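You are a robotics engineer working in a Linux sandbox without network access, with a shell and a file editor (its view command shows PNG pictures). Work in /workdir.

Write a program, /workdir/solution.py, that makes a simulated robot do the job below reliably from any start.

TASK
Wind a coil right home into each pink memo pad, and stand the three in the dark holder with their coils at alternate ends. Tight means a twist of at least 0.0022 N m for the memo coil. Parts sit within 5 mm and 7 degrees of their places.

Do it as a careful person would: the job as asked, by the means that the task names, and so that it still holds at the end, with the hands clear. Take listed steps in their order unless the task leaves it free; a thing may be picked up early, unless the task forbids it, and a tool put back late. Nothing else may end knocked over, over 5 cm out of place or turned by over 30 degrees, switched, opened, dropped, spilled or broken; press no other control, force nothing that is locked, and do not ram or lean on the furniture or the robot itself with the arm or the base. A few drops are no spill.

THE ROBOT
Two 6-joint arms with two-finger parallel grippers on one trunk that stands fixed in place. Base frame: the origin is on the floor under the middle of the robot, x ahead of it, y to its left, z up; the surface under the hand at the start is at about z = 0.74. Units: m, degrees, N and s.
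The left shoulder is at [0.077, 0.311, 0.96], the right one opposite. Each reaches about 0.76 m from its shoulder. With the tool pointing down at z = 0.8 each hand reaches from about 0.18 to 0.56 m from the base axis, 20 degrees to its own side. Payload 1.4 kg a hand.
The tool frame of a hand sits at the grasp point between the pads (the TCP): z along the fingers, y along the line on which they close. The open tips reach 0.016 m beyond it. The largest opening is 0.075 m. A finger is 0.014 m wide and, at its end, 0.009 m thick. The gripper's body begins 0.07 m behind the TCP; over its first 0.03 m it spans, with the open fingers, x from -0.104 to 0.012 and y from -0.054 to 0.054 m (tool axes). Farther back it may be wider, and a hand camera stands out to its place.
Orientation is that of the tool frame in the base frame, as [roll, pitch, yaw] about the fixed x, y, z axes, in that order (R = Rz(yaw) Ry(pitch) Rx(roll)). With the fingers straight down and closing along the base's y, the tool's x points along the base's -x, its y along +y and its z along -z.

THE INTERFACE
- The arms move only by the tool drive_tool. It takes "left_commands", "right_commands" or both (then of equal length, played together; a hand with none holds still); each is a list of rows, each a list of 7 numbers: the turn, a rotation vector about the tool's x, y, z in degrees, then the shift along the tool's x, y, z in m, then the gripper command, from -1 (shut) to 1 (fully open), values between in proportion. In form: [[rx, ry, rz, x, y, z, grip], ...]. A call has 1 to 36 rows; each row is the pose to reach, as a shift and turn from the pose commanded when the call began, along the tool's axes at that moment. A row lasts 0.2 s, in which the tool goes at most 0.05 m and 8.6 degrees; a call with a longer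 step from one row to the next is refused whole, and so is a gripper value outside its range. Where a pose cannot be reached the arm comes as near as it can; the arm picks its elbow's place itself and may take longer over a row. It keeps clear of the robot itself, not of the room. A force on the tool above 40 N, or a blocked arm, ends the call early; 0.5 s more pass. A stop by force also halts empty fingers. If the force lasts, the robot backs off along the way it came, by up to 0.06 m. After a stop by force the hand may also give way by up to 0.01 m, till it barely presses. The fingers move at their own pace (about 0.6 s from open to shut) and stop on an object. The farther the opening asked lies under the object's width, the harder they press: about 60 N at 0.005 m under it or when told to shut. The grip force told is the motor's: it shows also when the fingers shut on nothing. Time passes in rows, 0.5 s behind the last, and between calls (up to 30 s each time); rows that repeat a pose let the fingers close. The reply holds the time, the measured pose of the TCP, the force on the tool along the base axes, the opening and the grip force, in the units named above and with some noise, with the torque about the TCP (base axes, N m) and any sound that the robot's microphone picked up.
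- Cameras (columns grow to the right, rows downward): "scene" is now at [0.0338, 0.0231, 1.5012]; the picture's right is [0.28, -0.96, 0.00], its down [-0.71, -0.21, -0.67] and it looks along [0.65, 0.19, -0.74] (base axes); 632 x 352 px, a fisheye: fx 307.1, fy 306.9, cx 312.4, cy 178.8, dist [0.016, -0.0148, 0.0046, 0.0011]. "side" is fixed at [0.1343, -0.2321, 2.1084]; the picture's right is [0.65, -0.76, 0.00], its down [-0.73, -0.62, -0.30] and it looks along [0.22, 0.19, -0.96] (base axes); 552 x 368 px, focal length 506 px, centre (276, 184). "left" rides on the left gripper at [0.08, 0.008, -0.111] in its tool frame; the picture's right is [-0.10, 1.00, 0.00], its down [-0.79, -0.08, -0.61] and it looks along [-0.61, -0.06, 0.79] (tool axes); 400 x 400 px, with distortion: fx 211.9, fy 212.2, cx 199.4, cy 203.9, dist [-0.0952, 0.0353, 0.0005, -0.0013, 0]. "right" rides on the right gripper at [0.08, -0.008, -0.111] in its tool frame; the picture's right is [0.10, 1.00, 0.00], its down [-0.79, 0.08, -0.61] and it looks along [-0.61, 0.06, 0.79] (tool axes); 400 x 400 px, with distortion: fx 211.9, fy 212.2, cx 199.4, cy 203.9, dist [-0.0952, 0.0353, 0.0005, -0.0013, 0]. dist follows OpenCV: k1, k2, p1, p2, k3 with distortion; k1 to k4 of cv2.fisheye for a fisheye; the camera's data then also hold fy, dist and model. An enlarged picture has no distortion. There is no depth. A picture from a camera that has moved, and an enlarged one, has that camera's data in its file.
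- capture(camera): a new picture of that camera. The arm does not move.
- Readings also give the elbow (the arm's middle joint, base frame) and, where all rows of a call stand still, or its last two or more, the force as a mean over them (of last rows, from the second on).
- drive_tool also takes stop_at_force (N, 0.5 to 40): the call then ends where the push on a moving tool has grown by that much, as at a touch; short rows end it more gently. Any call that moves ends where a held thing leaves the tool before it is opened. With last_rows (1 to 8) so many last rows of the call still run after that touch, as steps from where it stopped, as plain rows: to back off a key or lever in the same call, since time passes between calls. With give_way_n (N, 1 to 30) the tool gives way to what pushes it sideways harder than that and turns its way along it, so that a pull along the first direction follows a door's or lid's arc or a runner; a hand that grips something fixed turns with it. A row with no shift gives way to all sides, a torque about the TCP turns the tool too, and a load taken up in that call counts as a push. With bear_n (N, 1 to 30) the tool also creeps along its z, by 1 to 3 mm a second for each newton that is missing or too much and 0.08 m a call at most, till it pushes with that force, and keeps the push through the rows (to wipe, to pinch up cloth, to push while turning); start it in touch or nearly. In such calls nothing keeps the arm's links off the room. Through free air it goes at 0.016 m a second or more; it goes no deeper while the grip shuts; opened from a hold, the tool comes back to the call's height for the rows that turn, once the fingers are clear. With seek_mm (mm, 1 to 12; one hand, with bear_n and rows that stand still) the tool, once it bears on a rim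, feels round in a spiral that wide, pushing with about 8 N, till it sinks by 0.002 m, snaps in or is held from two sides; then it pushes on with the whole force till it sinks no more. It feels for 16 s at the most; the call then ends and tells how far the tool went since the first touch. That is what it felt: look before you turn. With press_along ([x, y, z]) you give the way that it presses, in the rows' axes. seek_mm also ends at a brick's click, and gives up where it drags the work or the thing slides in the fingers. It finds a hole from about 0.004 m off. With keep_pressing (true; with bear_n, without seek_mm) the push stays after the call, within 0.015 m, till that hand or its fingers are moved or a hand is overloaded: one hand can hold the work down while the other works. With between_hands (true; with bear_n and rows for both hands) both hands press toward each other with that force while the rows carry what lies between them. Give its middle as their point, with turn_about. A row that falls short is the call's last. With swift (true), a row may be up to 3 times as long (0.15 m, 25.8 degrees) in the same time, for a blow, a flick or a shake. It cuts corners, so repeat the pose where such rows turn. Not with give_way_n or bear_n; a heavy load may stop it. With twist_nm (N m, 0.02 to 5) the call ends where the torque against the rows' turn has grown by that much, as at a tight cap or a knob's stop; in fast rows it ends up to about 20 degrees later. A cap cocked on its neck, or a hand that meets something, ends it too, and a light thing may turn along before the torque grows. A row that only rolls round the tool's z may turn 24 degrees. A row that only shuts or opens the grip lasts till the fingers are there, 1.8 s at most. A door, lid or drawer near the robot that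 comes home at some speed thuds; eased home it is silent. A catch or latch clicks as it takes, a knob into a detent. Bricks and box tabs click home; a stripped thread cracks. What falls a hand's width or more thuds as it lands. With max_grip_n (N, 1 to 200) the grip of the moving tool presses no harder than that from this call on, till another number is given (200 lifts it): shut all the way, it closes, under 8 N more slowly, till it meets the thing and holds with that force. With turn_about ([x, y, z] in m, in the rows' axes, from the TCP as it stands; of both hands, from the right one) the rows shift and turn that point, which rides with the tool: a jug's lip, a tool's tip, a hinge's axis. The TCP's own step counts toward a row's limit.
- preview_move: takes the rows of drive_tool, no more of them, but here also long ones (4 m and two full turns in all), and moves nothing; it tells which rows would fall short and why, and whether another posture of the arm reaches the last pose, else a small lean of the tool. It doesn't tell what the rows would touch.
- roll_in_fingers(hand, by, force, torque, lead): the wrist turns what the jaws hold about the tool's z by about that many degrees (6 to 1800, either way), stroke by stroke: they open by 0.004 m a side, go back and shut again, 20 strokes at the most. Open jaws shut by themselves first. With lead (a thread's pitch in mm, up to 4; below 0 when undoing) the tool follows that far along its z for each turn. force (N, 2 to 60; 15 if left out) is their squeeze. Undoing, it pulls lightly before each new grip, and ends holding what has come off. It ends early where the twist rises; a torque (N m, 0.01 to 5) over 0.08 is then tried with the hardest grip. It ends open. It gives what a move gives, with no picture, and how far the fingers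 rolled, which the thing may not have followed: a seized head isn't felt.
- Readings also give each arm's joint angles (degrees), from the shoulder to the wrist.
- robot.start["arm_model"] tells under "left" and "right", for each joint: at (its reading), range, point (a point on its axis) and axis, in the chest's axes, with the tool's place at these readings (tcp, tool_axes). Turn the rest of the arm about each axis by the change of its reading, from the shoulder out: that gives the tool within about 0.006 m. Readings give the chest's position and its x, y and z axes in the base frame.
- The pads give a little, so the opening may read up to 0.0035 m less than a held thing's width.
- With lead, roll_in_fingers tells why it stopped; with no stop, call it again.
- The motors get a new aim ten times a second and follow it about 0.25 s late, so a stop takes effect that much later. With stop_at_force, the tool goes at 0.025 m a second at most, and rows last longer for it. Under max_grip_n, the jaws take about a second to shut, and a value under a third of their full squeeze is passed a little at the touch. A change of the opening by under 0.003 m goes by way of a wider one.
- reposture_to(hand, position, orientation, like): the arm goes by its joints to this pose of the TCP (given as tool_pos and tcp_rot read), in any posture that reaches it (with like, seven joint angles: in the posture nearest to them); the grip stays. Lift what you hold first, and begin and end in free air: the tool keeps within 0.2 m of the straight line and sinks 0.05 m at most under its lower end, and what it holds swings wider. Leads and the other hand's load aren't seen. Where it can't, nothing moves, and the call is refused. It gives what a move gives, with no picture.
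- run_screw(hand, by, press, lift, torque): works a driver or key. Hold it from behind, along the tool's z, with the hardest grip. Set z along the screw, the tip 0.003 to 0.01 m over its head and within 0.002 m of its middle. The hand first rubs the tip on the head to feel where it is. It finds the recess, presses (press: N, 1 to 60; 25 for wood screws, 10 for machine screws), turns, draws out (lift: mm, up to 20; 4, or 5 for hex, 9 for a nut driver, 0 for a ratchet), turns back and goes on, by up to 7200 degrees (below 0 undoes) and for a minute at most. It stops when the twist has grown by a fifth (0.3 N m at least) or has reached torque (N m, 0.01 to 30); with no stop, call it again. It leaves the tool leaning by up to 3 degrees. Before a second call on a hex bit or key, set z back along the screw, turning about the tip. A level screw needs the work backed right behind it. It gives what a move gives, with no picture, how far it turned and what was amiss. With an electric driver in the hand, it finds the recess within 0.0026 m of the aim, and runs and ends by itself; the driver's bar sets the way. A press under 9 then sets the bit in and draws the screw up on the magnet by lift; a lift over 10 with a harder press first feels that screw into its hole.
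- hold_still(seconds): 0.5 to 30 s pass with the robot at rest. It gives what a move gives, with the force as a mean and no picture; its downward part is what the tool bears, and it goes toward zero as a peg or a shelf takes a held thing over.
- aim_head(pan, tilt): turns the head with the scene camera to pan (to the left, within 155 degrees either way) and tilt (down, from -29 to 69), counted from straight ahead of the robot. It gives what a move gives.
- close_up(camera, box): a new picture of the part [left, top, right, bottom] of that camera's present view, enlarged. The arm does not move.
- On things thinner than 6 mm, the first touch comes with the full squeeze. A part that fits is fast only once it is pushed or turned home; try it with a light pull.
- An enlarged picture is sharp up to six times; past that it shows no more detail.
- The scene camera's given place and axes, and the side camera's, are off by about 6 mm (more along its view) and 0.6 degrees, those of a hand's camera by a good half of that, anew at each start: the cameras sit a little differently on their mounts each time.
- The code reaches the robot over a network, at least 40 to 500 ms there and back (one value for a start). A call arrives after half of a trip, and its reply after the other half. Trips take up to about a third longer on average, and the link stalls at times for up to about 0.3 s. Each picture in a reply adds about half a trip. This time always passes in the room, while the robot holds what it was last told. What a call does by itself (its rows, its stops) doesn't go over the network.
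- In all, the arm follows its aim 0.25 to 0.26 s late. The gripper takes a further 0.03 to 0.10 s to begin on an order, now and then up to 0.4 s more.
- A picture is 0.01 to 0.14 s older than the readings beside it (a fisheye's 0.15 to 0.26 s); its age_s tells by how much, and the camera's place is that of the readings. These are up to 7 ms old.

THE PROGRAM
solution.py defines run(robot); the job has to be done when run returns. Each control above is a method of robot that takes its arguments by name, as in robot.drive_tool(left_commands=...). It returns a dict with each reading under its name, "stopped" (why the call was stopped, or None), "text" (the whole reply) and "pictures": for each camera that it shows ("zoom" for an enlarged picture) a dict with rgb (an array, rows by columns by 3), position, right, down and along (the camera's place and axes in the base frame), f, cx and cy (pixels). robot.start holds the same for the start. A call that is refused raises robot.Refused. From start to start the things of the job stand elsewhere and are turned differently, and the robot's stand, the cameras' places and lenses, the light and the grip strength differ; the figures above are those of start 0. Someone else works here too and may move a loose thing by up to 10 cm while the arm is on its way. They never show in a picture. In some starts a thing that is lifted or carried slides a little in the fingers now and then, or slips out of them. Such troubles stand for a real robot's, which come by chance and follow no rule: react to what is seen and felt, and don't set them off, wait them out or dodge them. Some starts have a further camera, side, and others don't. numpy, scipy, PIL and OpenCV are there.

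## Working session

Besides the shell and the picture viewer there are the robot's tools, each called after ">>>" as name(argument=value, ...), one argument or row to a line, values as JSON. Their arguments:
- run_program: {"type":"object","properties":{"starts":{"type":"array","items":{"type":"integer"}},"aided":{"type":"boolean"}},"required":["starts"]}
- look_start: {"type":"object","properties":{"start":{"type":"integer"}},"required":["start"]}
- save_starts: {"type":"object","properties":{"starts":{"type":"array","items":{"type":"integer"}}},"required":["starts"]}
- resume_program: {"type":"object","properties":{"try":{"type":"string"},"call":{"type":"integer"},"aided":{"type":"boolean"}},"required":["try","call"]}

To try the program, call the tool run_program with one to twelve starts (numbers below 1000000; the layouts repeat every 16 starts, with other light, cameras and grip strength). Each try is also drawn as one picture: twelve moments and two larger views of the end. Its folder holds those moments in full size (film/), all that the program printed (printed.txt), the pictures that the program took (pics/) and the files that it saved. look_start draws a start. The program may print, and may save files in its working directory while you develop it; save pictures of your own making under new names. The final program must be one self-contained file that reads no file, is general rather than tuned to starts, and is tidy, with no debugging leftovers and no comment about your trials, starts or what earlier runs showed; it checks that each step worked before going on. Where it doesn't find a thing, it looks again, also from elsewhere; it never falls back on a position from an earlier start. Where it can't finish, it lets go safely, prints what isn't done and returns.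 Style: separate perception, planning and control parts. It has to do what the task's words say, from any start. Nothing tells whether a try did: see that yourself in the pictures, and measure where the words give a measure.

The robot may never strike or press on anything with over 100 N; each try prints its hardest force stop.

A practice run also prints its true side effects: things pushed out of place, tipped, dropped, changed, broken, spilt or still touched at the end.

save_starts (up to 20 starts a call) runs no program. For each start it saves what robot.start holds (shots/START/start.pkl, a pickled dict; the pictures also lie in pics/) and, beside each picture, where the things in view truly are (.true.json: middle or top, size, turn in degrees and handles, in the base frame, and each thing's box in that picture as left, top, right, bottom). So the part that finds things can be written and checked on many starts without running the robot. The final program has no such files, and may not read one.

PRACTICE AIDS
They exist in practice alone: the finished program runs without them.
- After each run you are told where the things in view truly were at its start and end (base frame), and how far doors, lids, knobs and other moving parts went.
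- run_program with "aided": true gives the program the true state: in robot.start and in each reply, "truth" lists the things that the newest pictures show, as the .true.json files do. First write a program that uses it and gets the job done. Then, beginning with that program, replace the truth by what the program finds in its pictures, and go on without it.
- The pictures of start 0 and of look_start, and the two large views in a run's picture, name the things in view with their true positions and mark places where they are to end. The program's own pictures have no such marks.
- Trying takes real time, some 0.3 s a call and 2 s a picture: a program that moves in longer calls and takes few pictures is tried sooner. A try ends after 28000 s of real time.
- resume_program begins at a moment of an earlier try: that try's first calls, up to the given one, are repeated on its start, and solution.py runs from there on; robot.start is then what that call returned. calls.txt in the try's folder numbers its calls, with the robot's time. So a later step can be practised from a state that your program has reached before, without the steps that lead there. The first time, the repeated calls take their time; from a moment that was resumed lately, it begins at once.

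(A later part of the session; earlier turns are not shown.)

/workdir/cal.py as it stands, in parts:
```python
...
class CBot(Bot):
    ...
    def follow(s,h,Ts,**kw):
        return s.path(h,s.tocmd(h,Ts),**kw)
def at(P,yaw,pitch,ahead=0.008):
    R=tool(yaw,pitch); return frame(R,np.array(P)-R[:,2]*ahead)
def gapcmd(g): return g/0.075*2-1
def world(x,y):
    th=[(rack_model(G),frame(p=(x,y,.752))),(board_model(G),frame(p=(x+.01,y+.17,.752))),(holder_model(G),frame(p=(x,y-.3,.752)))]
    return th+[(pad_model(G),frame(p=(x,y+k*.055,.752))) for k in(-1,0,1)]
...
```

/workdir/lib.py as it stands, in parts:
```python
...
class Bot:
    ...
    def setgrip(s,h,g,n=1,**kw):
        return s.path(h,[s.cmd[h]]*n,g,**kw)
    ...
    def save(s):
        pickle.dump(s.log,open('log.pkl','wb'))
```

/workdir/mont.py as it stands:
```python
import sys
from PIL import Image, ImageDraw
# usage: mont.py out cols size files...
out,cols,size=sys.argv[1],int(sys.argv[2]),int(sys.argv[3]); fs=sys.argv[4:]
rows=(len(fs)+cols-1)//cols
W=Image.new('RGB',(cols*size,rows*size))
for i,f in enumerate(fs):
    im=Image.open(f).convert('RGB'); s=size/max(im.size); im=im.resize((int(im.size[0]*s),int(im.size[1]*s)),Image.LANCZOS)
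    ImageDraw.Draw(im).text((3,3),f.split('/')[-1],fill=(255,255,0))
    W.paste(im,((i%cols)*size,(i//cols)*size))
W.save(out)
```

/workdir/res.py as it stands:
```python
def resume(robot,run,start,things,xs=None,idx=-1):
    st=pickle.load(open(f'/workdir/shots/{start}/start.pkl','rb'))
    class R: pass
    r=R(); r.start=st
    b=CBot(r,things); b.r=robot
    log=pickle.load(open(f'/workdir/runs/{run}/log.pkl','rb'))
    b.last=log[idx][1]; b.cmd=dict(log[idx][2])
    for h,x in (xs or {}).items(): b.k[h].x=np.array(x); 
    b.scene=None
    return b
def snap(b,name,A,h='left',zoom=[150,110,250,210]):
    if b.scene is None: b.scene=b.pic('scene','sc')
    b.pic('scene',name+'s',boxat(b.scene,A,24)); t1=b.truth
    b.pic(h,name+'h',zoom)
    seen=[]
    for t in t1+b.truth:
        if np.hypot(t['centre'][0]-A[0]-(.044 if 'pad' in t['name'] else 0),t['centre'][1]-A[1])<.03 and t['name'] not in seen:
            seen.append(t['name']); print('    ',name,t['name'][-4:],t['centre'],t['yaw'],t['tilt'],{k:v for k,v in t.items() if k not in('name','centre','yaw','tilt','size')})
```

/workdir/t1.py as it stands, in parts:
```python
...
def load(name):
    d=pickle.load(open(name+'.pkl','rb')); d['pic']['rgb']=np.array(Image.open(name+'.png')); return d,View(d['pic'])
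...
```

View /tmp/m1.png

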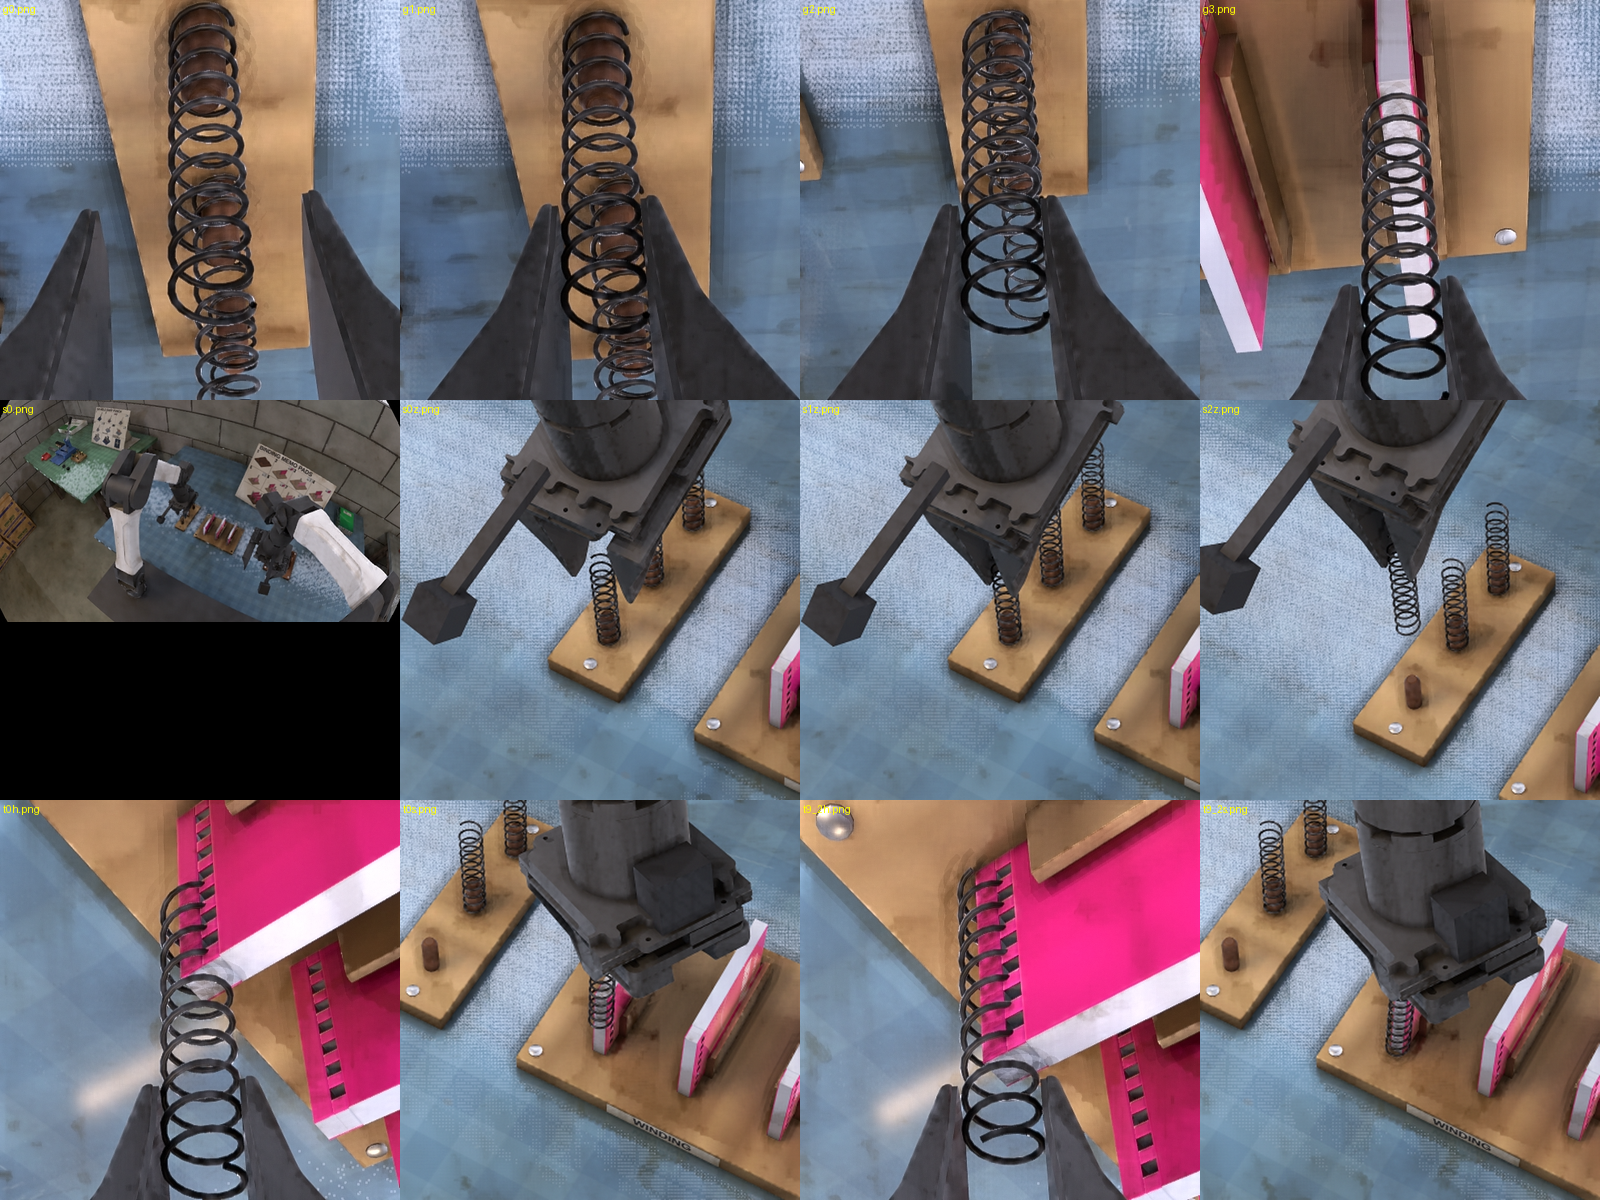

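```bash
cd /workdir && python3 mont.py /tmp/m1.png 3 632 runs/003_start0/sheet.png runs/003_start0/sheet2.png runs/003_start0/holder.png runs/004_start0/s3.png runs/004_start0/s4.png runs/004_start0/s5.png
```

```text
(no output)
```

View /tmp/m1.png

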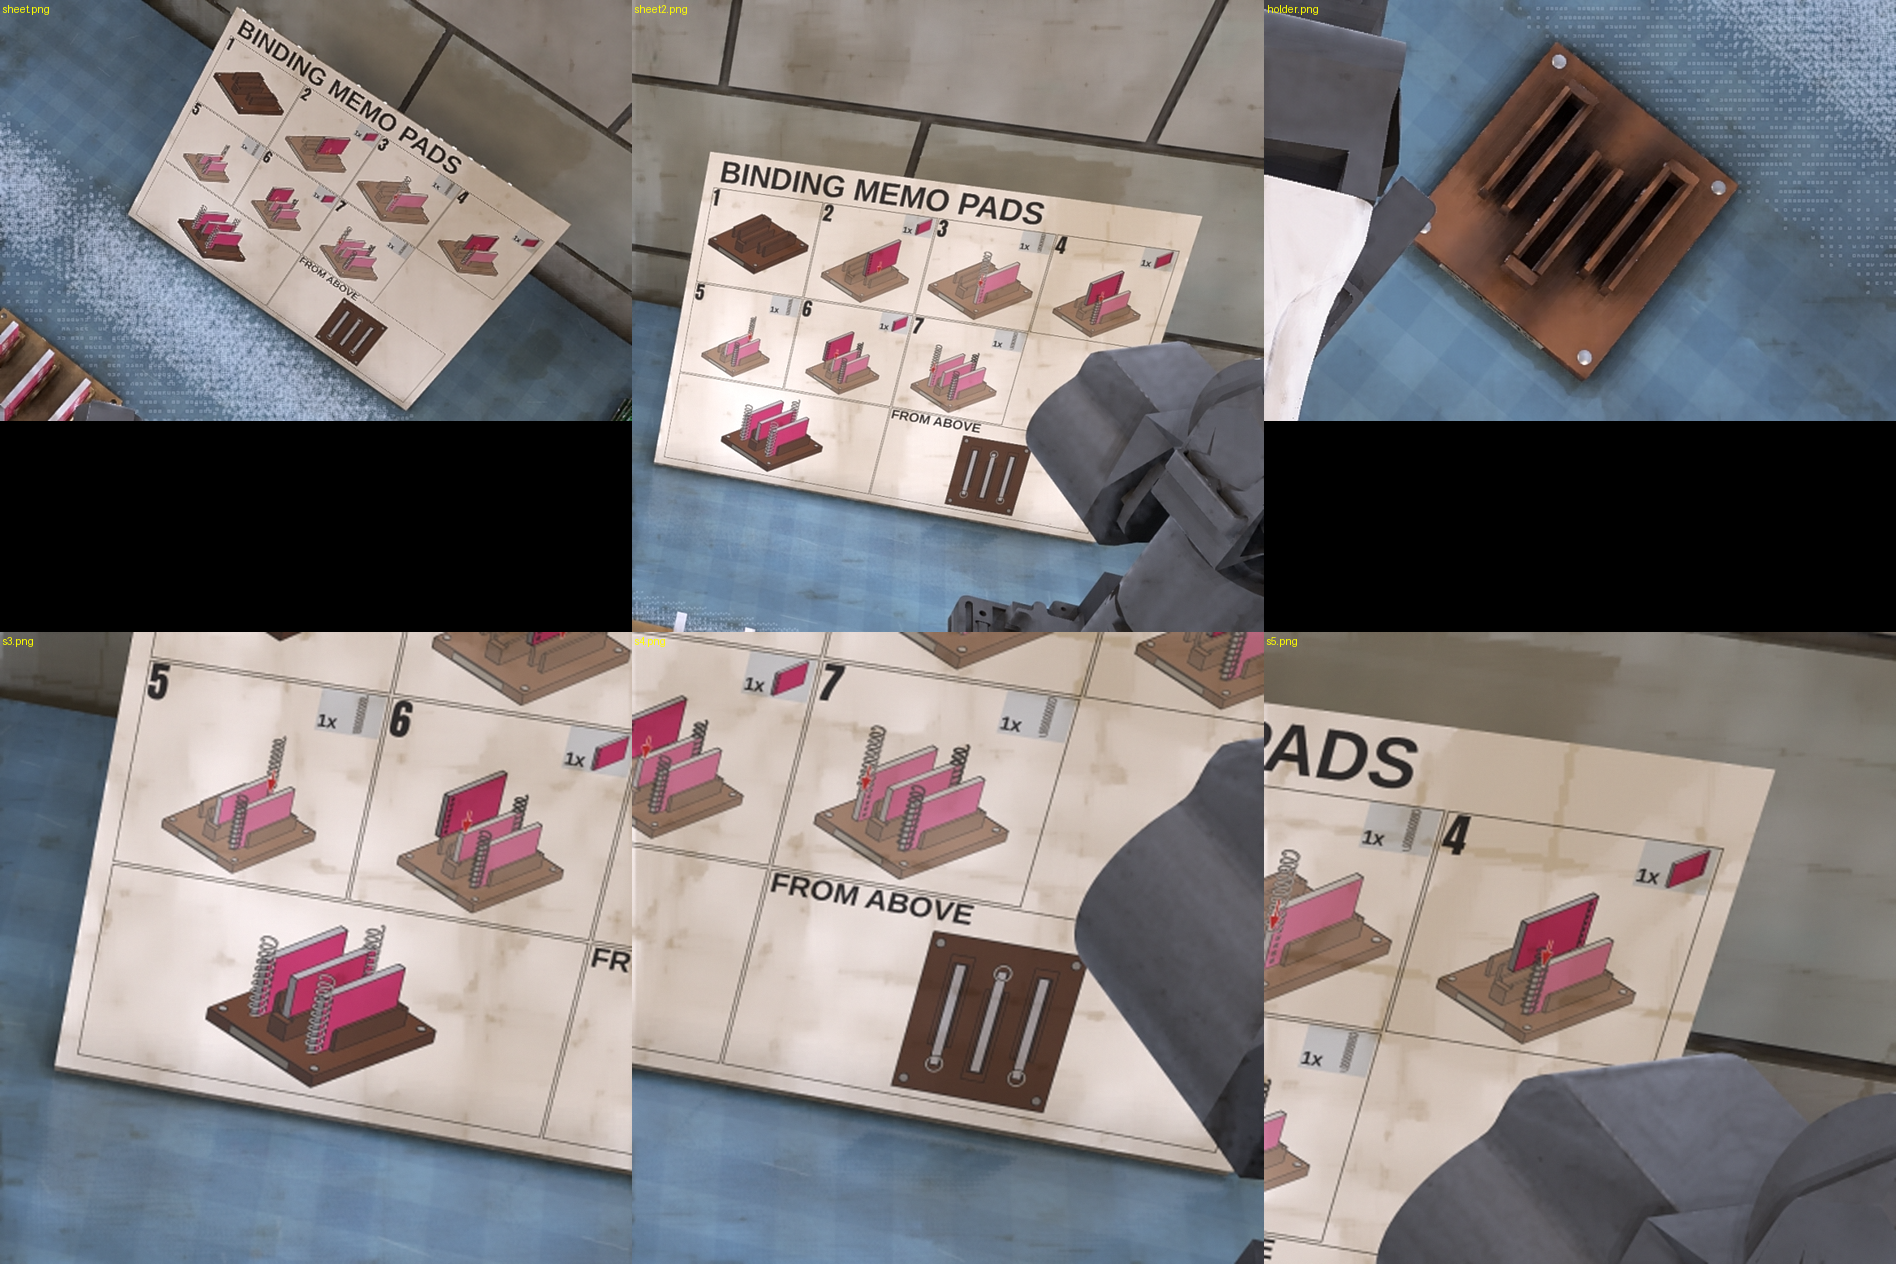

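```bash
cd /workdir && tail -5 runs/010_start10/calls.txt && cat > e9.py <<'EOF'
def run(robot):
    X,Y=.465,.18; h='left'
    b=resume(robot,'010_start10',10,world(X,Y),{h:pickle.load(open('/workdir/runs/007_start10/x.pkl','rb'))})
    b.grip[h]=gapcmd(.028)
    def st(tag):
        T=robot.close_up(camera=h,box=[100,50,300,250])['truth']
        s=''
        for t in T:
            if abs(t['centre'][1]-.235)<.02: s+=f" {t['name'][-4:]} {t['centre'][:2]} foot {t['foot_top_z'][0]} y{t['yaw']} t{t['tilt']}"
        print(tag,s,'T',b.last[h+'_torque'],'g',b.last[h+'_finger_gap'],b.last[h+'_grasp_force'],[l for l in b.last['text'].split('\n') if 'ound' in l or 'crack' in l])
    try:
        A=np.array([X-.044,Y+.055,0]); z=.826
        b.follow(h,[at(A+[0,0,z],a,15) for a in np.linspace(-120,0,16)[1:]])
        for f in (1,2,4,8,14,22,35):
            b.setgrip(h,-1,2,max_grip_n=f); st(f'shut {f}')
            b.follow(h,[at(A+[0,0,z],a,15) for a in np.linspace(0,-64,9)[1:]]); st('turned')
            b.setgrip(h,gapcmd(.028),2); st('open')
            b.follow(h,[at(A+[0,0,z],a,15) for a in np.linspace(-64,0,9)[1:]])
        print(b.last['text'])
    finally: b.save()
EOF
cat lib.py vis.py cal.py res.py e9.py > solution.py
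```

```text
155 317.2 s close_up
156 320.1 s drive_tool
157 320.4 s close_up
158 321.1 s close_up
159 322.8 s drive_tool
```

>>> resume_program(
  try="010_start10",
  call=159,
)

```text
start 10: the program crashed; ended at 328 s after 3 calls; force stops 0; side effects: memo coil is still touched; picture: runs/013_start10/film.png
truly, at the start (base frame, m): punched memo pad middle [0.465, 0.125, 0.781], turned 0.0 degrees; punched memo pad middle [0.465, 0.18, 0.781], turned 0.0 degrees; punched memo pad middle [0.465, 0.235, 0.781], turned 0.0 degrees; memo coil middle [0.425, 0.35, 0.79], turned -90.0 degrees; memo coil middle [0.475, 0.35, 0.79], turned -90.0 degrees; memo coil middle [0.525, 0.35, 0.79], turned -90.0 degrees
truly, at the end (base frame, m): punched memo pad middle [0.465, 0.125, 0.781], turned 0.0 degrees; punched memo pad middle [0.465, 0.18, 0.781], turned 0.0 degrees; punched memo pad middle [0.466, 0.235, 0.781], turned -1.0 degrees; memo coil middle [0.422, 0.236, 0.792], turned -90.0 degrees; memo coil middle [0.475, 0.35, 0.79], turned -90.0 degrees; memo coil middle [0.525, 0.35, 0.79], turned -90.0 degrees; leaflet middle [0.765, -0.017, 0.873], turned -103.0 degrees
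Traceback (most recent call last):
  File "solution.py", line 357, in run
    b.setgrip(h,-1,2,max_grip_n=f); st(f'shut {f}')
                                    ~~^^^^^^^^^^^^^
  File "solution.py", line 348, in st
    T=robot.close_up(camera=h,box=[100,50,300,250])['truth']
      ~~~~~~~~~~~~~~~~~~~~~~~~~~~~~~~~~~~~~~~~~~~~~^^^^^^^^^
KeyError: 'truth'
```

>>> resume_program(
  try="010_start10",
  call=159,
  aided=true,
)

```text
start 10: the program ran to its end; ended at 395 s after 50 calls; force stops 0; side effects: none; picture: runs/014_start10/film.png
truly, at the start (base frame, m): punched memo pad middle [0.465, 0.125, 0.781], turned 0.0 degrees; punched memo pad middle [0.465, 0.18, 0.781], turned 0.0 degrees; punched memo pad middle [0.465, 0.235, 0.781], turned 0.0 degrees; memo coil middle [0.425, 0.35, 0.79], turned -90.0 degrees; memo coil middle [0.475, 0.35, 0.79], turned -90.0 degrees; memo coil middle [0.525, 0.35, 0.79], turned -90.0 degrees
truly, at the end (base frame, m): punched memo pad middle [0.465, 0.125, 0.781], turned 0.0 degrees; punched memo pad middle [0.465, 0.18, 0.781], turned 0.0 degrees; punched memo pad middle [0.466, 0.235, 0.781], turned -1.0 degrees; memo coil middle [0.422, 0.236, 0.792], turned -90.0 degrees; memo coil middle [0.475, 0.35, 0.79], turned -90.0 degrees; leaflet middle [0.765, -0.017, 0.873], turned -103.0 degrees
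, 0.235] foot 0.755 y-90.0 t1 T [-0.01, -0.02, 0.05] g 0.0145 6.7 []
open   pad [0.466, 0.235] foot 0.752 y-1.0 t0 coil [0.422, 0.235] foot 0.754 y-90.0 t0 T [-0.01, -0.01, 0.02] g 0.028 0.0 []
shut 8   pad [0.466, 0.235] foot 0.752 y-1.0 t1 coil [0.422, 0.236] foot 0.754 y-90.0 t1 T [0.01, 0.0, -0.02] g 0.014 9.5 []
turned   pad [0.466, 0.235] foot 0.752 y-1.0 t0 coil [0.422, 0.236] foot 0.755 y-90.0 t0 T [-0.01, -0.01, 0.07] g 0.014 10.3 []
open   pad [0.466, 0.235] foot 0.752 y-1.0 t0 coil [0.422, 0.236] foot 0.754 y-90.0 t0 T [0.0, -0.03, -0.03] g 0.0279 0.0 []
shut 14   pad [0.466, 0.235] foot 0.752 y-1.0 t1 coil [0.422, 0.236] foot 0.754 y-90.0 t1 T [0.01, 0.03, -0.02] g 0.0137 14.8 []
turned   pad [0.466, 0.235] foot 0.752 y-1.0 t0 coil [0.422, 0.236] foot 0.755 y-90.0 t0 T [-0.02, 0.0, 0.1] g 0.0137 14.3 []
open   pad [0.466, 0.235] foot 0.752 y-1.0 t0 coil [0.422, 0.236] foot 0.754 y-90.0 t0 T [-0.04, 0.0, 0.05] g 0.0276 0.1 []
shut 22   pad [0.466, 0.235] foot 0.752 y-1.0 t0 coil [0.422, 0.236] foot 0.754 y-90.0 t0 T [0.01, 0.03, -0.01] g 0.0138 19.8 []
turned   pad [0.466, 0.235] foot 0.752 y-1.0 t1 coil [0.422, 0.235] foot 0.755 y-90.0 t1 T [-0.02, 0.02, 0.13] g 0.0138 20.5 []
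open   pad [0.466, 0.235] foot 0.752 y-1.0 t0 coil [0.422, 0.235] foot 0.754 y-90.0 t0 T [0.0, -0.03, 0.05] g 0.0275 0.0 []
shut 35   pad [0.466, 0.235] foot 0.752 y-1.0 t0 coil [0.422, 0.236] foot 0.754 y-90.0 t1 T [-0.01, 0.02, -0.02] g 0.0133 33.7 []
turned   pad [0.466, 0.235] foot 0.752 y-1.0 t0 coil [0.422, 0.236] foot 0.754 y-91.0 t0 T [0.01, 0.01, 0.19] g 0.0133 33.9 []
open   pad [0.466, 0.235] foot 0.752 y-1.0 t0 coil [0.422, 0.236] foot 0.754 y-90.0 t0 T [0.0, -0.01, -0.02] g 0.0283 0.1 []
time_s: 394.6
left_tool_pos: [0.4198, 0.2349, 0.8368]
left_tcp_rot: [179.3, 15.3, 178.4]
left_ft_force: [-1.0, 0.5, -0.2]
left_torque: [-0.01, -0.03, -0.03]
left_finger_gap: 0.0283
left_grasp_force: 0.0
left_joint angles: [10.6, 23.3, 0.0, 109.4, 32.2, 93.1, 8.7]
left_elbow: [0.1856, 0.2783, 1.2025]
right_tool_pos: [0.272, -0.0245, 0.9675]
right_tcp_rot: [179.8, -0.1, -180.0]
right_ft_force: [0.4, 0.1, -0.1]
right_torque: [0.0, 0.02, -0.02]
right_finger_gap: 0.075
right_grasp_force: 0.1
right_joint angles: [47.0, 23.1, 0.0, 79.5, 77.3, 89.8, 47.0]
right_elbow: [0.1433, -0.2111, 1.2006]
left joints allow a turn about the tool's z of: [130.0, -110.0]
chest position: [-0.0, 0.0, 0.9598]
chest axes: [[1.0, 0.0, 0.0], [0.0, 1.0, 0.0], [0.0, 0.0, 1.0]]
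head pan, tilt: [30.0, 52.1]
```

```bash
mkdir -p /workdir/src && cd /workdir/src && cat > p1_geometry.py <<'EOF'
"""Wind a coil into each of three memo pads and stand the pads in the holder.

Parts: geometry, shapes of the things, perception, planning, control, the job.
Poses are 4 x 4 matrices. Lengths are metres; named angles are degrees.
"""
from collections import namedtuple
from itertools import product

import cv2
import numpy as np
from scipy.ndimage import map_coordinates
from scipy.spatial.transform import Rotation

MM = 1e-3
HANDS = ("left", "right")


class Trouble(Exception):
    """A step did not work out."""


# ---------------------------------------------------------------------------
# Geometry
# ---------------------------------------------------------------------------

def frame(rotation=None, origin=(0, 0, 0)):
    pose = np.eye(4)
    pose[:3, 3] = origin
    if rotation is not None:
        pose[:3, :3] = rotation
    return pose


def shift(x=0.0, y=0.0, z=0.0):
    return frame(origin=(x, y, z))


def turn(axis, degrees):
    return frame(Rotation.from_euler(axis, degrees, degrees=True).as_matrix())


def inverse(pose):
    back = pose[:3, :3].T
    return frame(back, -back @ pose[:3, 3])


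def carry(pose, points):
    return np.asarray(points, float) @ pose[:3, :3].T + pose[:3, 3]


def nudge(vector):
    """The pose of a rotation vector (radians) followed by a shift."""
    return frame(cv2.Rodrigues(np.array(vector[:3], float))[0], vector[3:6])


def difference(goal, pose):
    """Rotation vector (radians) and shift from pose to goal, in the base axes."""
    spin = Rotation.from_matrix(goal[:3, :3] @ pose[:3, :3].T).as_rotvec()
    return np.r_[spin, goal[:3, 3] - pose[:3, 3]]


def displaced(pose, vector):
    """The pose after a turn about its own origin and a shift, in the base axes."""
    return frame(nudge(vector)[:3, :3] @ pose[:3, :3], pose[:3, 3] + vector[3:6])


def apart(a, b):
    """Distance and angle between two poses."""
    step = difference(a, b)
    return np.linalg.norm(step[3:]), np.degrees(np.linalg.norm(step[:3]))


def from_axes(axes, origin):
    u, _, v = np.linalg.svd(np.array(axes, float).T)
    return frame(u @ v, origin)


def upright(origin, yaw=0.0):
    return shift(*origin) @ turn("z", yaw)


def heading(pose):
    return np.degrees(np.arctan2(pose[1, 0], pose[0, 0]))


def tilt(pose):
    return np.degrees(np.arccos(np.clip(pose[2, 2], -1, 1)))


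def wrap(degrees):
    return (degrees + 180.0) % 360.0 - 180.0


def spread(degrees, metres):
    """Standard deviations of a pose: three of the turn, three of the shift."""
    return np.r_[np.radians(np.broadcast_to(degrees, 3)), np.broadcast_to(metres, 3)]


class Chain:
    """Kinematics of one arm, in radians of its six moving joints."""

    JOINTS = [0, 1, 3, 4, 5, 6]

    def __init__(self, start, hand):
        model = start["arm_model"][hand]
        chest = from_axes(start["chest axes"], start["chest position"])
        axes = np.array(model["axis"], float)[self.JOINTS] @ chest[:3, :3].T
        self.axes = axes / np.linalg.norm(axes, axis=1)[:, None]
        self.points = carry(chest, model["point"])[self.JOINTS]
        self.home = np.radians(model["at"])[self.JOINTS]
        self.limits = np.radians(model["range"])[self.JOINTS]
        self.home_tool = chest @ from_axes(model["tool_axes"], model["tcp"])

    def _links(self, joints):
        links = [np.eye(4)]
        for axis, point, angle in zip(self.axes, self.points, joints - self.home):
            rotation = cv2.Rodrigues(axis * angle)[0]
            links.append(links[-1] @ frame(rotation, point - rotation @ point))
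        return np.array(links)

    def tool(self, joints):
        return self._links(joints)[-1] @ self.home_tool

    def solve(self, goal, joints):
        """The joints that put the tool at goal, or None if there are none near."""
        for _ in range(30):
            links = self._links(joints)
            tool = links[-1] @ self.home_tool
            error = difference(goal, tool)
            if abs(error).max() < 1e-5:
                return joints
            axes = np.einsum("nij,nj->ni", links[:-1, :3, :3], self.axes)
            points = np.einsum("nij,nj->ni", links[:-1, :3, :3], self.points) + links[:-1, :3, 3]
            slope = np.c_[axes, np.cross(axes, tool[:3, 3] - points)].T
            step = np.linalg.solve(slope.T @ slope + 1e-6 * np.eye(6), slope.T @ error)
            joints = joints + step * min(1.0, 0.4 / abs(step).max())
        return None

    def margin(self, joints):
        """Degrees from the nearest joint limit."""
        return np.degrees(np.minimum(joints - self.limits[:, 0], self.limits[:, 1] - joints).min())


# ---------------------------------------------------------------------------
# Shapes of the things
# ---------------------------------------------------------------------------

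CLOTH, WOOD, DARK_WOOD, PINK, PAPER, STEEL, HIDDEN = range(7)
COLOURS = np.array([[105, 135, 165], [175, 130, 85], [105, 65, 45], [205, 28, 108],
                    [215, 212, 228], [180, 180, 190], [0, 0, 0]], float)

TABLE_HEIGHT = 0.74
PLATE = 12.2 * MM
WALL_HEIGHT = 20 * MM
SCREW_RADIUS, SCREW_HEIGHT = 3.7 * MM, 0.65 * MM
PAD_LENGTH, PAD_THICKNESS, PAD_HEIGHT = 90 * MM, 8.1 * MM, 58 * MM
COIL_RADIUS, COIL_PITCH, COIL_TURNS, WIRE = 6.65 * MM, 7.6 * MM, 10, 1.4 * MM
COIL_LENGTH = COIL_PITCH * COIL_TURNS

# Frames: a fixture's is at the middle of its plate's top, a pad's at the middle
# of its foot with the holes towards -x, a coil's at its foot with the wire's end at +y.
RACK_SLOTS = [shift(y=y * MM) for y in (-55, 0, 55)]
HOLDER_SLOTS = [shift(y=-34 * MM), turn("z", 180), shift(y=34 * MM)]
PEGS = [shift(x=x * MM) for x in (-50, 0, 50)]
THREAD = shift(x=-44 * MM)
COIL_SEATED, COIL_HOME = 55.2 * MM, 2 * MM


class Shape:
    """Boxes (low corner, high corner, materials across x, y and z) and screw heads, in mm."""

    def __init__(self, boxes, screws=()):
        corners = np.array([box[:2] for box in boxes], float) * MM
        self.low, self.high = corners.min(axis=1), corners.max(axis=1)
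        self.materials = np.array([np.broadcast_to(box[2], 3) for box in boxes])
        self.screws = np.array(screws, float).reshape(-1, 2) * MM
        self.points, self.tangents = self._outline()

    def _outline(self):
        points, tangents = [np.zeros((0, 3))], [np.zeros((0, 3))]
        for low, high, materials in zip(self.low, self.high, self.materials):
            if materials[0] == HIDDEN:
                continue
            for axis, first, second in product(range(3), (low, high), (low, high)):
                length = high[axis] - low[axis]
                count = max(2, round(length / (4 * MM)))
                end = min(2 * MM, length / 3)
                edge = np.zeros((count, 3))
                edge[:, axis] = np.linspace(low[axis] + end, high[axis] - end, count)
                edge[:, axis - 1], edge[:, axis - 2] = first[axis - 1], second[axis - 2]
                points.append(edge)
                tangents.append(np.tile(np.eye(3)[axis], (count, 1)))
        angles = np.arange(12) * np.pi / 6
        ring = np.c_[np.cos(angles), np.sin(angles), np.zeros(12)]
        for x, y in self.screws:
            points.append(SCREW_RADIUS * ring + (x, y, SCREW_HEIGHT))
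            tangents.append(np.roll(ring, -3, axis=0))
        return np.vstack(points), np.vstack(tangents)

    def cast(self, origin, rays):
        """How far along each ray the shape is met (inf if not), and its material there."""
        rays = np.where(abs(rays) < 1e-9, 1e-9, rays)
        a, b = (self.low - origin) / rays[:, None], (self.high - origin) / rays[:, None]
        near = np.minimum(a, b)
        enter = near.max(axis=2)
        enter[(enter > np.maximum(a, b).min(axis=2)) | (enter < 0)] = np.inf
        rows, box = np.arange(len(rays)), enter.argmin(axis=1)
        depth, material = enter[rows, box], self.materials[box, near[rows, box].argmax(axis=1)]
        level = (SCREW_HEIGHT - origin[2]) / rays[:, 2]
        for screw in self.screws:
            off = np.linalg.norm(origin[:2] + level[:, None] * rays[:, :2] - screw, axis=1)
            hit = (off < SCREW_RADIUS) & (level > 0) & (level < depth)
            depth[hit], material[hit] = level[hit], STEEL
        return depth, material


def slotted_plate(half_x, half_y, screw, slots, material):
    thickness, height = PLATE / MM, WALL_HEIGHT / MM
    boxes = [((-half_x, -half_y, -thickness), (half_x, half_y, 0), material),
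             ((-half_x - 0.2, -36, -thickness), (-half_x, 36, 0), HIDDEN)]
    walls = [((-28.2, 4.8, 0), (49.8, 8.8, height)), ((-28.2, -4.8, 0), (49.8, -8.8, height)),
             ((45.8, -4.8, 0), (49.8, 4.8, height))]
    for slot, wall in product(slots, walls):
        boxes.append((*carry(slot, np.array(wall) * MM) / MM, material))
    return Shape(boxes, [(a * screw[0], b * screw[1]) for a, b in product((-1, 1), repeat=2)])


def gripper_shape(gap):
    """A generous outline of the fingers and the gripper's body, in the tool frame."""
    boxes = [((-106, -62, -100), (14, 62, -62), HIDDEN)]
    inner = gap / 2 / MM - 0.5
    for side, (front, back, width, thickness) in product(
            (-1, 1), ((18, 6, 14, 8), (6, -10, 28, 13), (-10, -30, 48, 21), (-30, -70, 85, 36))):
        boxes.append(((-width, side * inner, back), (9, side * (inner + thickness), front), HIDDEN))
    return Shape(boxes)


def helix(turns):
    """Points on the middle of the wire, that many turns from its lower end."""
    angle = 2 * np.pi * turns
    return np.c_[-COIL_RADIUS * np.sin(angle), COIL_RADIUS * np.cos(angle), COIL_PITCH * turns]


def screwed(degrees):
    """The motion of a coil along its own helix; clockwise from above takes it down."""
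    return turn("z", degrees) @ shift(z=degrees / 360 * COIL_PITCH)


FIXTURES = {
    "rack": slotted_plate(69.5, 94.1, (61, 86.5), RACK_SLOTS, WOOD),
    "holder": slotted_plate(69.3, 62.8, (60.7, 55.2), HOLDER_SLOTS, DARK_WOOD),
    "board": Shape([((-79.3, -24.8, -PLATE / MM), (79.3, 24.8, 0), WOOD)], [(-70.8, 0), (70.8, 0)]),
}
PAD = Shape([(np.array([-PAD_LENGTH / 2, -PAD_THICKNESS / 2, 0]) / MM,
              np.array([PAD_LENGTH / 2, PAD_THICKNESS / 2, PAD_HEIGHT]) / MM, (PAPER, PINK, PAPER))])
EOF
cd /workdir && python3 - <<'EOF'
import pickle
s=pickle.load(open('shots/0/start.pkl','rb'))
for k,v in s.items():
    if k=='pictures':
        for c,p in v.items(): print(c,{a:b for a,b in p.items() if a!='rgb'})
    else: print(k,v if k!='text' else '')
d=pickle.load(open('runs/007_start10/g2.pkl','rb')); print(d['pic'],d['box'],d['truth'])
EOF
```

```text
stopped None
text 
time_s 0.0
left_tool_pos [0.2627, 0.4627, 1.009]
left_tcp_rot [179.5, 0.0, 180.0]
left_ft_force [0.3, 0.1, -0.9]
left_torque [-0.01, -0.03, 0.0]
left_finger_gap 0.075
left_grasp_force 0.0
left_joint angles [-33.2, 5.1, 0.0, 92.7, 81.9, 90.4, -33.1]
left_elbow [0.0966, 0.3275, 1.2207]
right_tool_pos [0.2953, -0.1555, 1.0275]
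right_tcp_rot [179.7, -0.1, -179.9]
right_ft_force [-0.3, -0.1, 0.3]
right_torque [0.0, -0.01, 0.04]
right_finger_gap 0.0748
right_grasp_force 0.1
right_joint angles [27.3, 10.2, 0.0, 82.6, 87.1, 89.7, 27.2]
right_elbow [0.1188, -0.2712, 1.2218]
chest position [-0.0, -0.0001, 0.96]
chest axes [[1.0, -0.0004, 0.0], [0.0004, 1.0, 0.0], [0.0, 0.0, 1.0]]
head pan, tilt [16.2, 47.6]
scene {'position': array([0.0338, 0.0231, 1.5012]), 'right': array([ 0.2788, -0.9603,  0.    ]), 'down': array([-0.7088, -0.2058, -0.6748]), 'along': array([ 0.648 ,  0.1881, -0.738 ]), 'f': 307.1, 'cx': 312.4, 'cy': 178.8, 'fy': 306.9, 'dist': array([ 0.016 , -0.0148,  0.0046,  0.0011]), 'model': 'fisheye', 'age_s': 0.185}
right {'position': array([ 0.2159, -0.1632,  1.1378]), 'right': array([-0.0997,  0.995 ,  0.0061]), 'down': array([0.787 , 0.0751, 0.6124]), 'along': array([ 0.6089,  0.0659, -0.7905]), 'f': 211.9, 'cx': 199.4, 'cy': 203.9, 'fy': 212.2, 'dist': array([-0.0952,  0.0353,  0.0005, -0.0013,  0.    ]), 'model': 'radial', 'age_s': 0.038}
left {'position': array([0.1827, 0.4691, 1.1206]), 'right': array([0.0961, 0.9953, 0.0101]), 'down': array([ 0.7863, -0.0821,  0.6124]), 'along': array([ 0.6104, -0.0509, -0.7904]), 'f': 211.9, 'cx': 199.4, 'cy': 203.9, 'fy': 212.2, 'dist': array([-0.0952,  0.0353,  0.0005, -0.0013,  0.    ]), 'model': 'radial', 'age_s': 0.025}
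side {'position': array([ 0.1343, -0.2321,  2.1084]), 'right': array([ 0.6495, -0.7604,  0.    ]), 'down': array([-0.7265, -0.6205, -0.2951]), 'along': array([ 0.2244,  0.1917, -0.9555]), 'f': 505.5, 'cx': 276.0, 'cy': 184.0, 'age_s': 0.09}
arm_model {'left': {'at': [-33.16, 5.09, 0.0, 92.68, 81.95, 90.45, -33.11], 'range': [[-148.0, 173.0], [-88.0, 118.0], [0.0, 0.0], [2.0, 175.0], [-88.0, 88.0], [2.0, 178.0], [-118.0, 118.0]], 'point': [[0.06, 0.3, -0.0409], [0.0768, 0.3109, 0.0], [0.0768, 0.3109, 0.0], [0.0964, 0.3237, 0.263], [0.3064, 0.4609, 0.2893], [0.3397, 0.4828, 0.2155], [0.3067, 0.4615, 0.18]], 'axis': [[0.0, 0.0, -1.0], [-0.547, 0.8371, 0.0], [0.0, 0.0, 0.0], [-0.547, 0.8371, 0.0], [-0.547, 0.8371, 0.0], [0.8371, 0.547, 0.005], [0.0, -0.0093, 1.0]], 'slides': [False, False, False, False, False, False, False], 'tcp': [0.2627, 0.4627, 0.049], 'tool_axes': [[-1.0, -0.0008, 0.0], [-0.0008, 1.0, 0.0093], [0.0, 0.0093, -1.0]]}, 'right': {'at': [27.25, 10.19, 0.0, 82.63, 87.15, 89.69, 27.16], 'range': [[-148.0, 173.0], [-88.0, 118.0], [0.0, 0.0], [2.0, 175.0], [-88.0, 88.0], [2.0, 178.0], [-118.0, 118.0]], 'point': [[0.06, -0.3, -0.0409], [0.0778, -0.2908, 0.0], [0.0778, -0.2908, 0.0], [0.1193, -0.2694, 0.2598], [0.3394, -0.156, 0.3077], [0.3746, -0.1379, 0.2337], [0.3394, -0.1558, 0.1984]], 'axis': [[0.0, 0.0, 1.0], [-0.4579, 0.889, 0.0], [0.0, 0.0, 0.0], [-0.4579, 0.889, 0.0], [-0.4579, 0.889, 0.0], [-0.889, -0.4579, -0.0006], [-0.002, 0.0052, -1.0]], 'slides': [False, False, False, False, False, False, False], 'tcp': [0.2952, -0.1552, 0.0675], 'tool_axes': [[-1.0, -0.0017, 0.0019], [-0.0016, 1.0, 0.0052], [-0.002, 0.0052, -1.0]]}}
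{'position': array([0.3169, 0.3578, 0.981 ]), 'right': array([0.1195, 0.9919, 0.0427]), 'down': array([ 0.5926, -0.1058,  0.7985]), 'along': array([ 0.7966, -0.0702, -0.6005]), 'f': 832.9, 'cx': 197.2, 'cy': 295.9, 'age_s': 0.042} [150, 130, 250, 230] [{'name': 'punched memo pad', 'centre': [0.465, 0.125, 0.781], 'size': [0.09, 0.008, 0.058], 'yaw': 0.0, 'tilt': 0, 'foot_top_z': [0.752, 0.81]}, {'name': 'punched memo pad', 'centre': [0.465, 0.18, 0.781], 'size': [0.09, 0.008, 0.058], 'yaw': 0.0, 'tilt': 0, 'foot_top_z': [0.752, 0.81]}, {'name': 'punched memo pad', 'centre': [0.465, 0.235, 0.781], 'size': [0.09, 0.008, 0.058], 'yaw': 0.0, 'tilt': 0, 'foot_top_z': [0.752, 0.81]}, {'name': 'memo coil', 'centre': [0.426, 0.349, 0.863], 'size': [0.015, 0.015, 0.076], 'yaw': -90.0, 'tilt': 0, 'foot_top_z': [0.824, 0.901]}, {'name': 'memo coil', 'centre': [0.475, 0.35, 0.79], 'size': [0.015, 0.015, 0.076], 'yaw': -90.0, 'tilt': 0, 'foot_top_z': [0.752, 0.828]}, {'name': 'memo coil', 'centre': [0.525, 0.35, 0.79], 'size': [0.015, 0.015, 0.076], 'yaw': -90.0, 'tilt': 0, 'foot_top_z': [0.752, 0.828]}]
```

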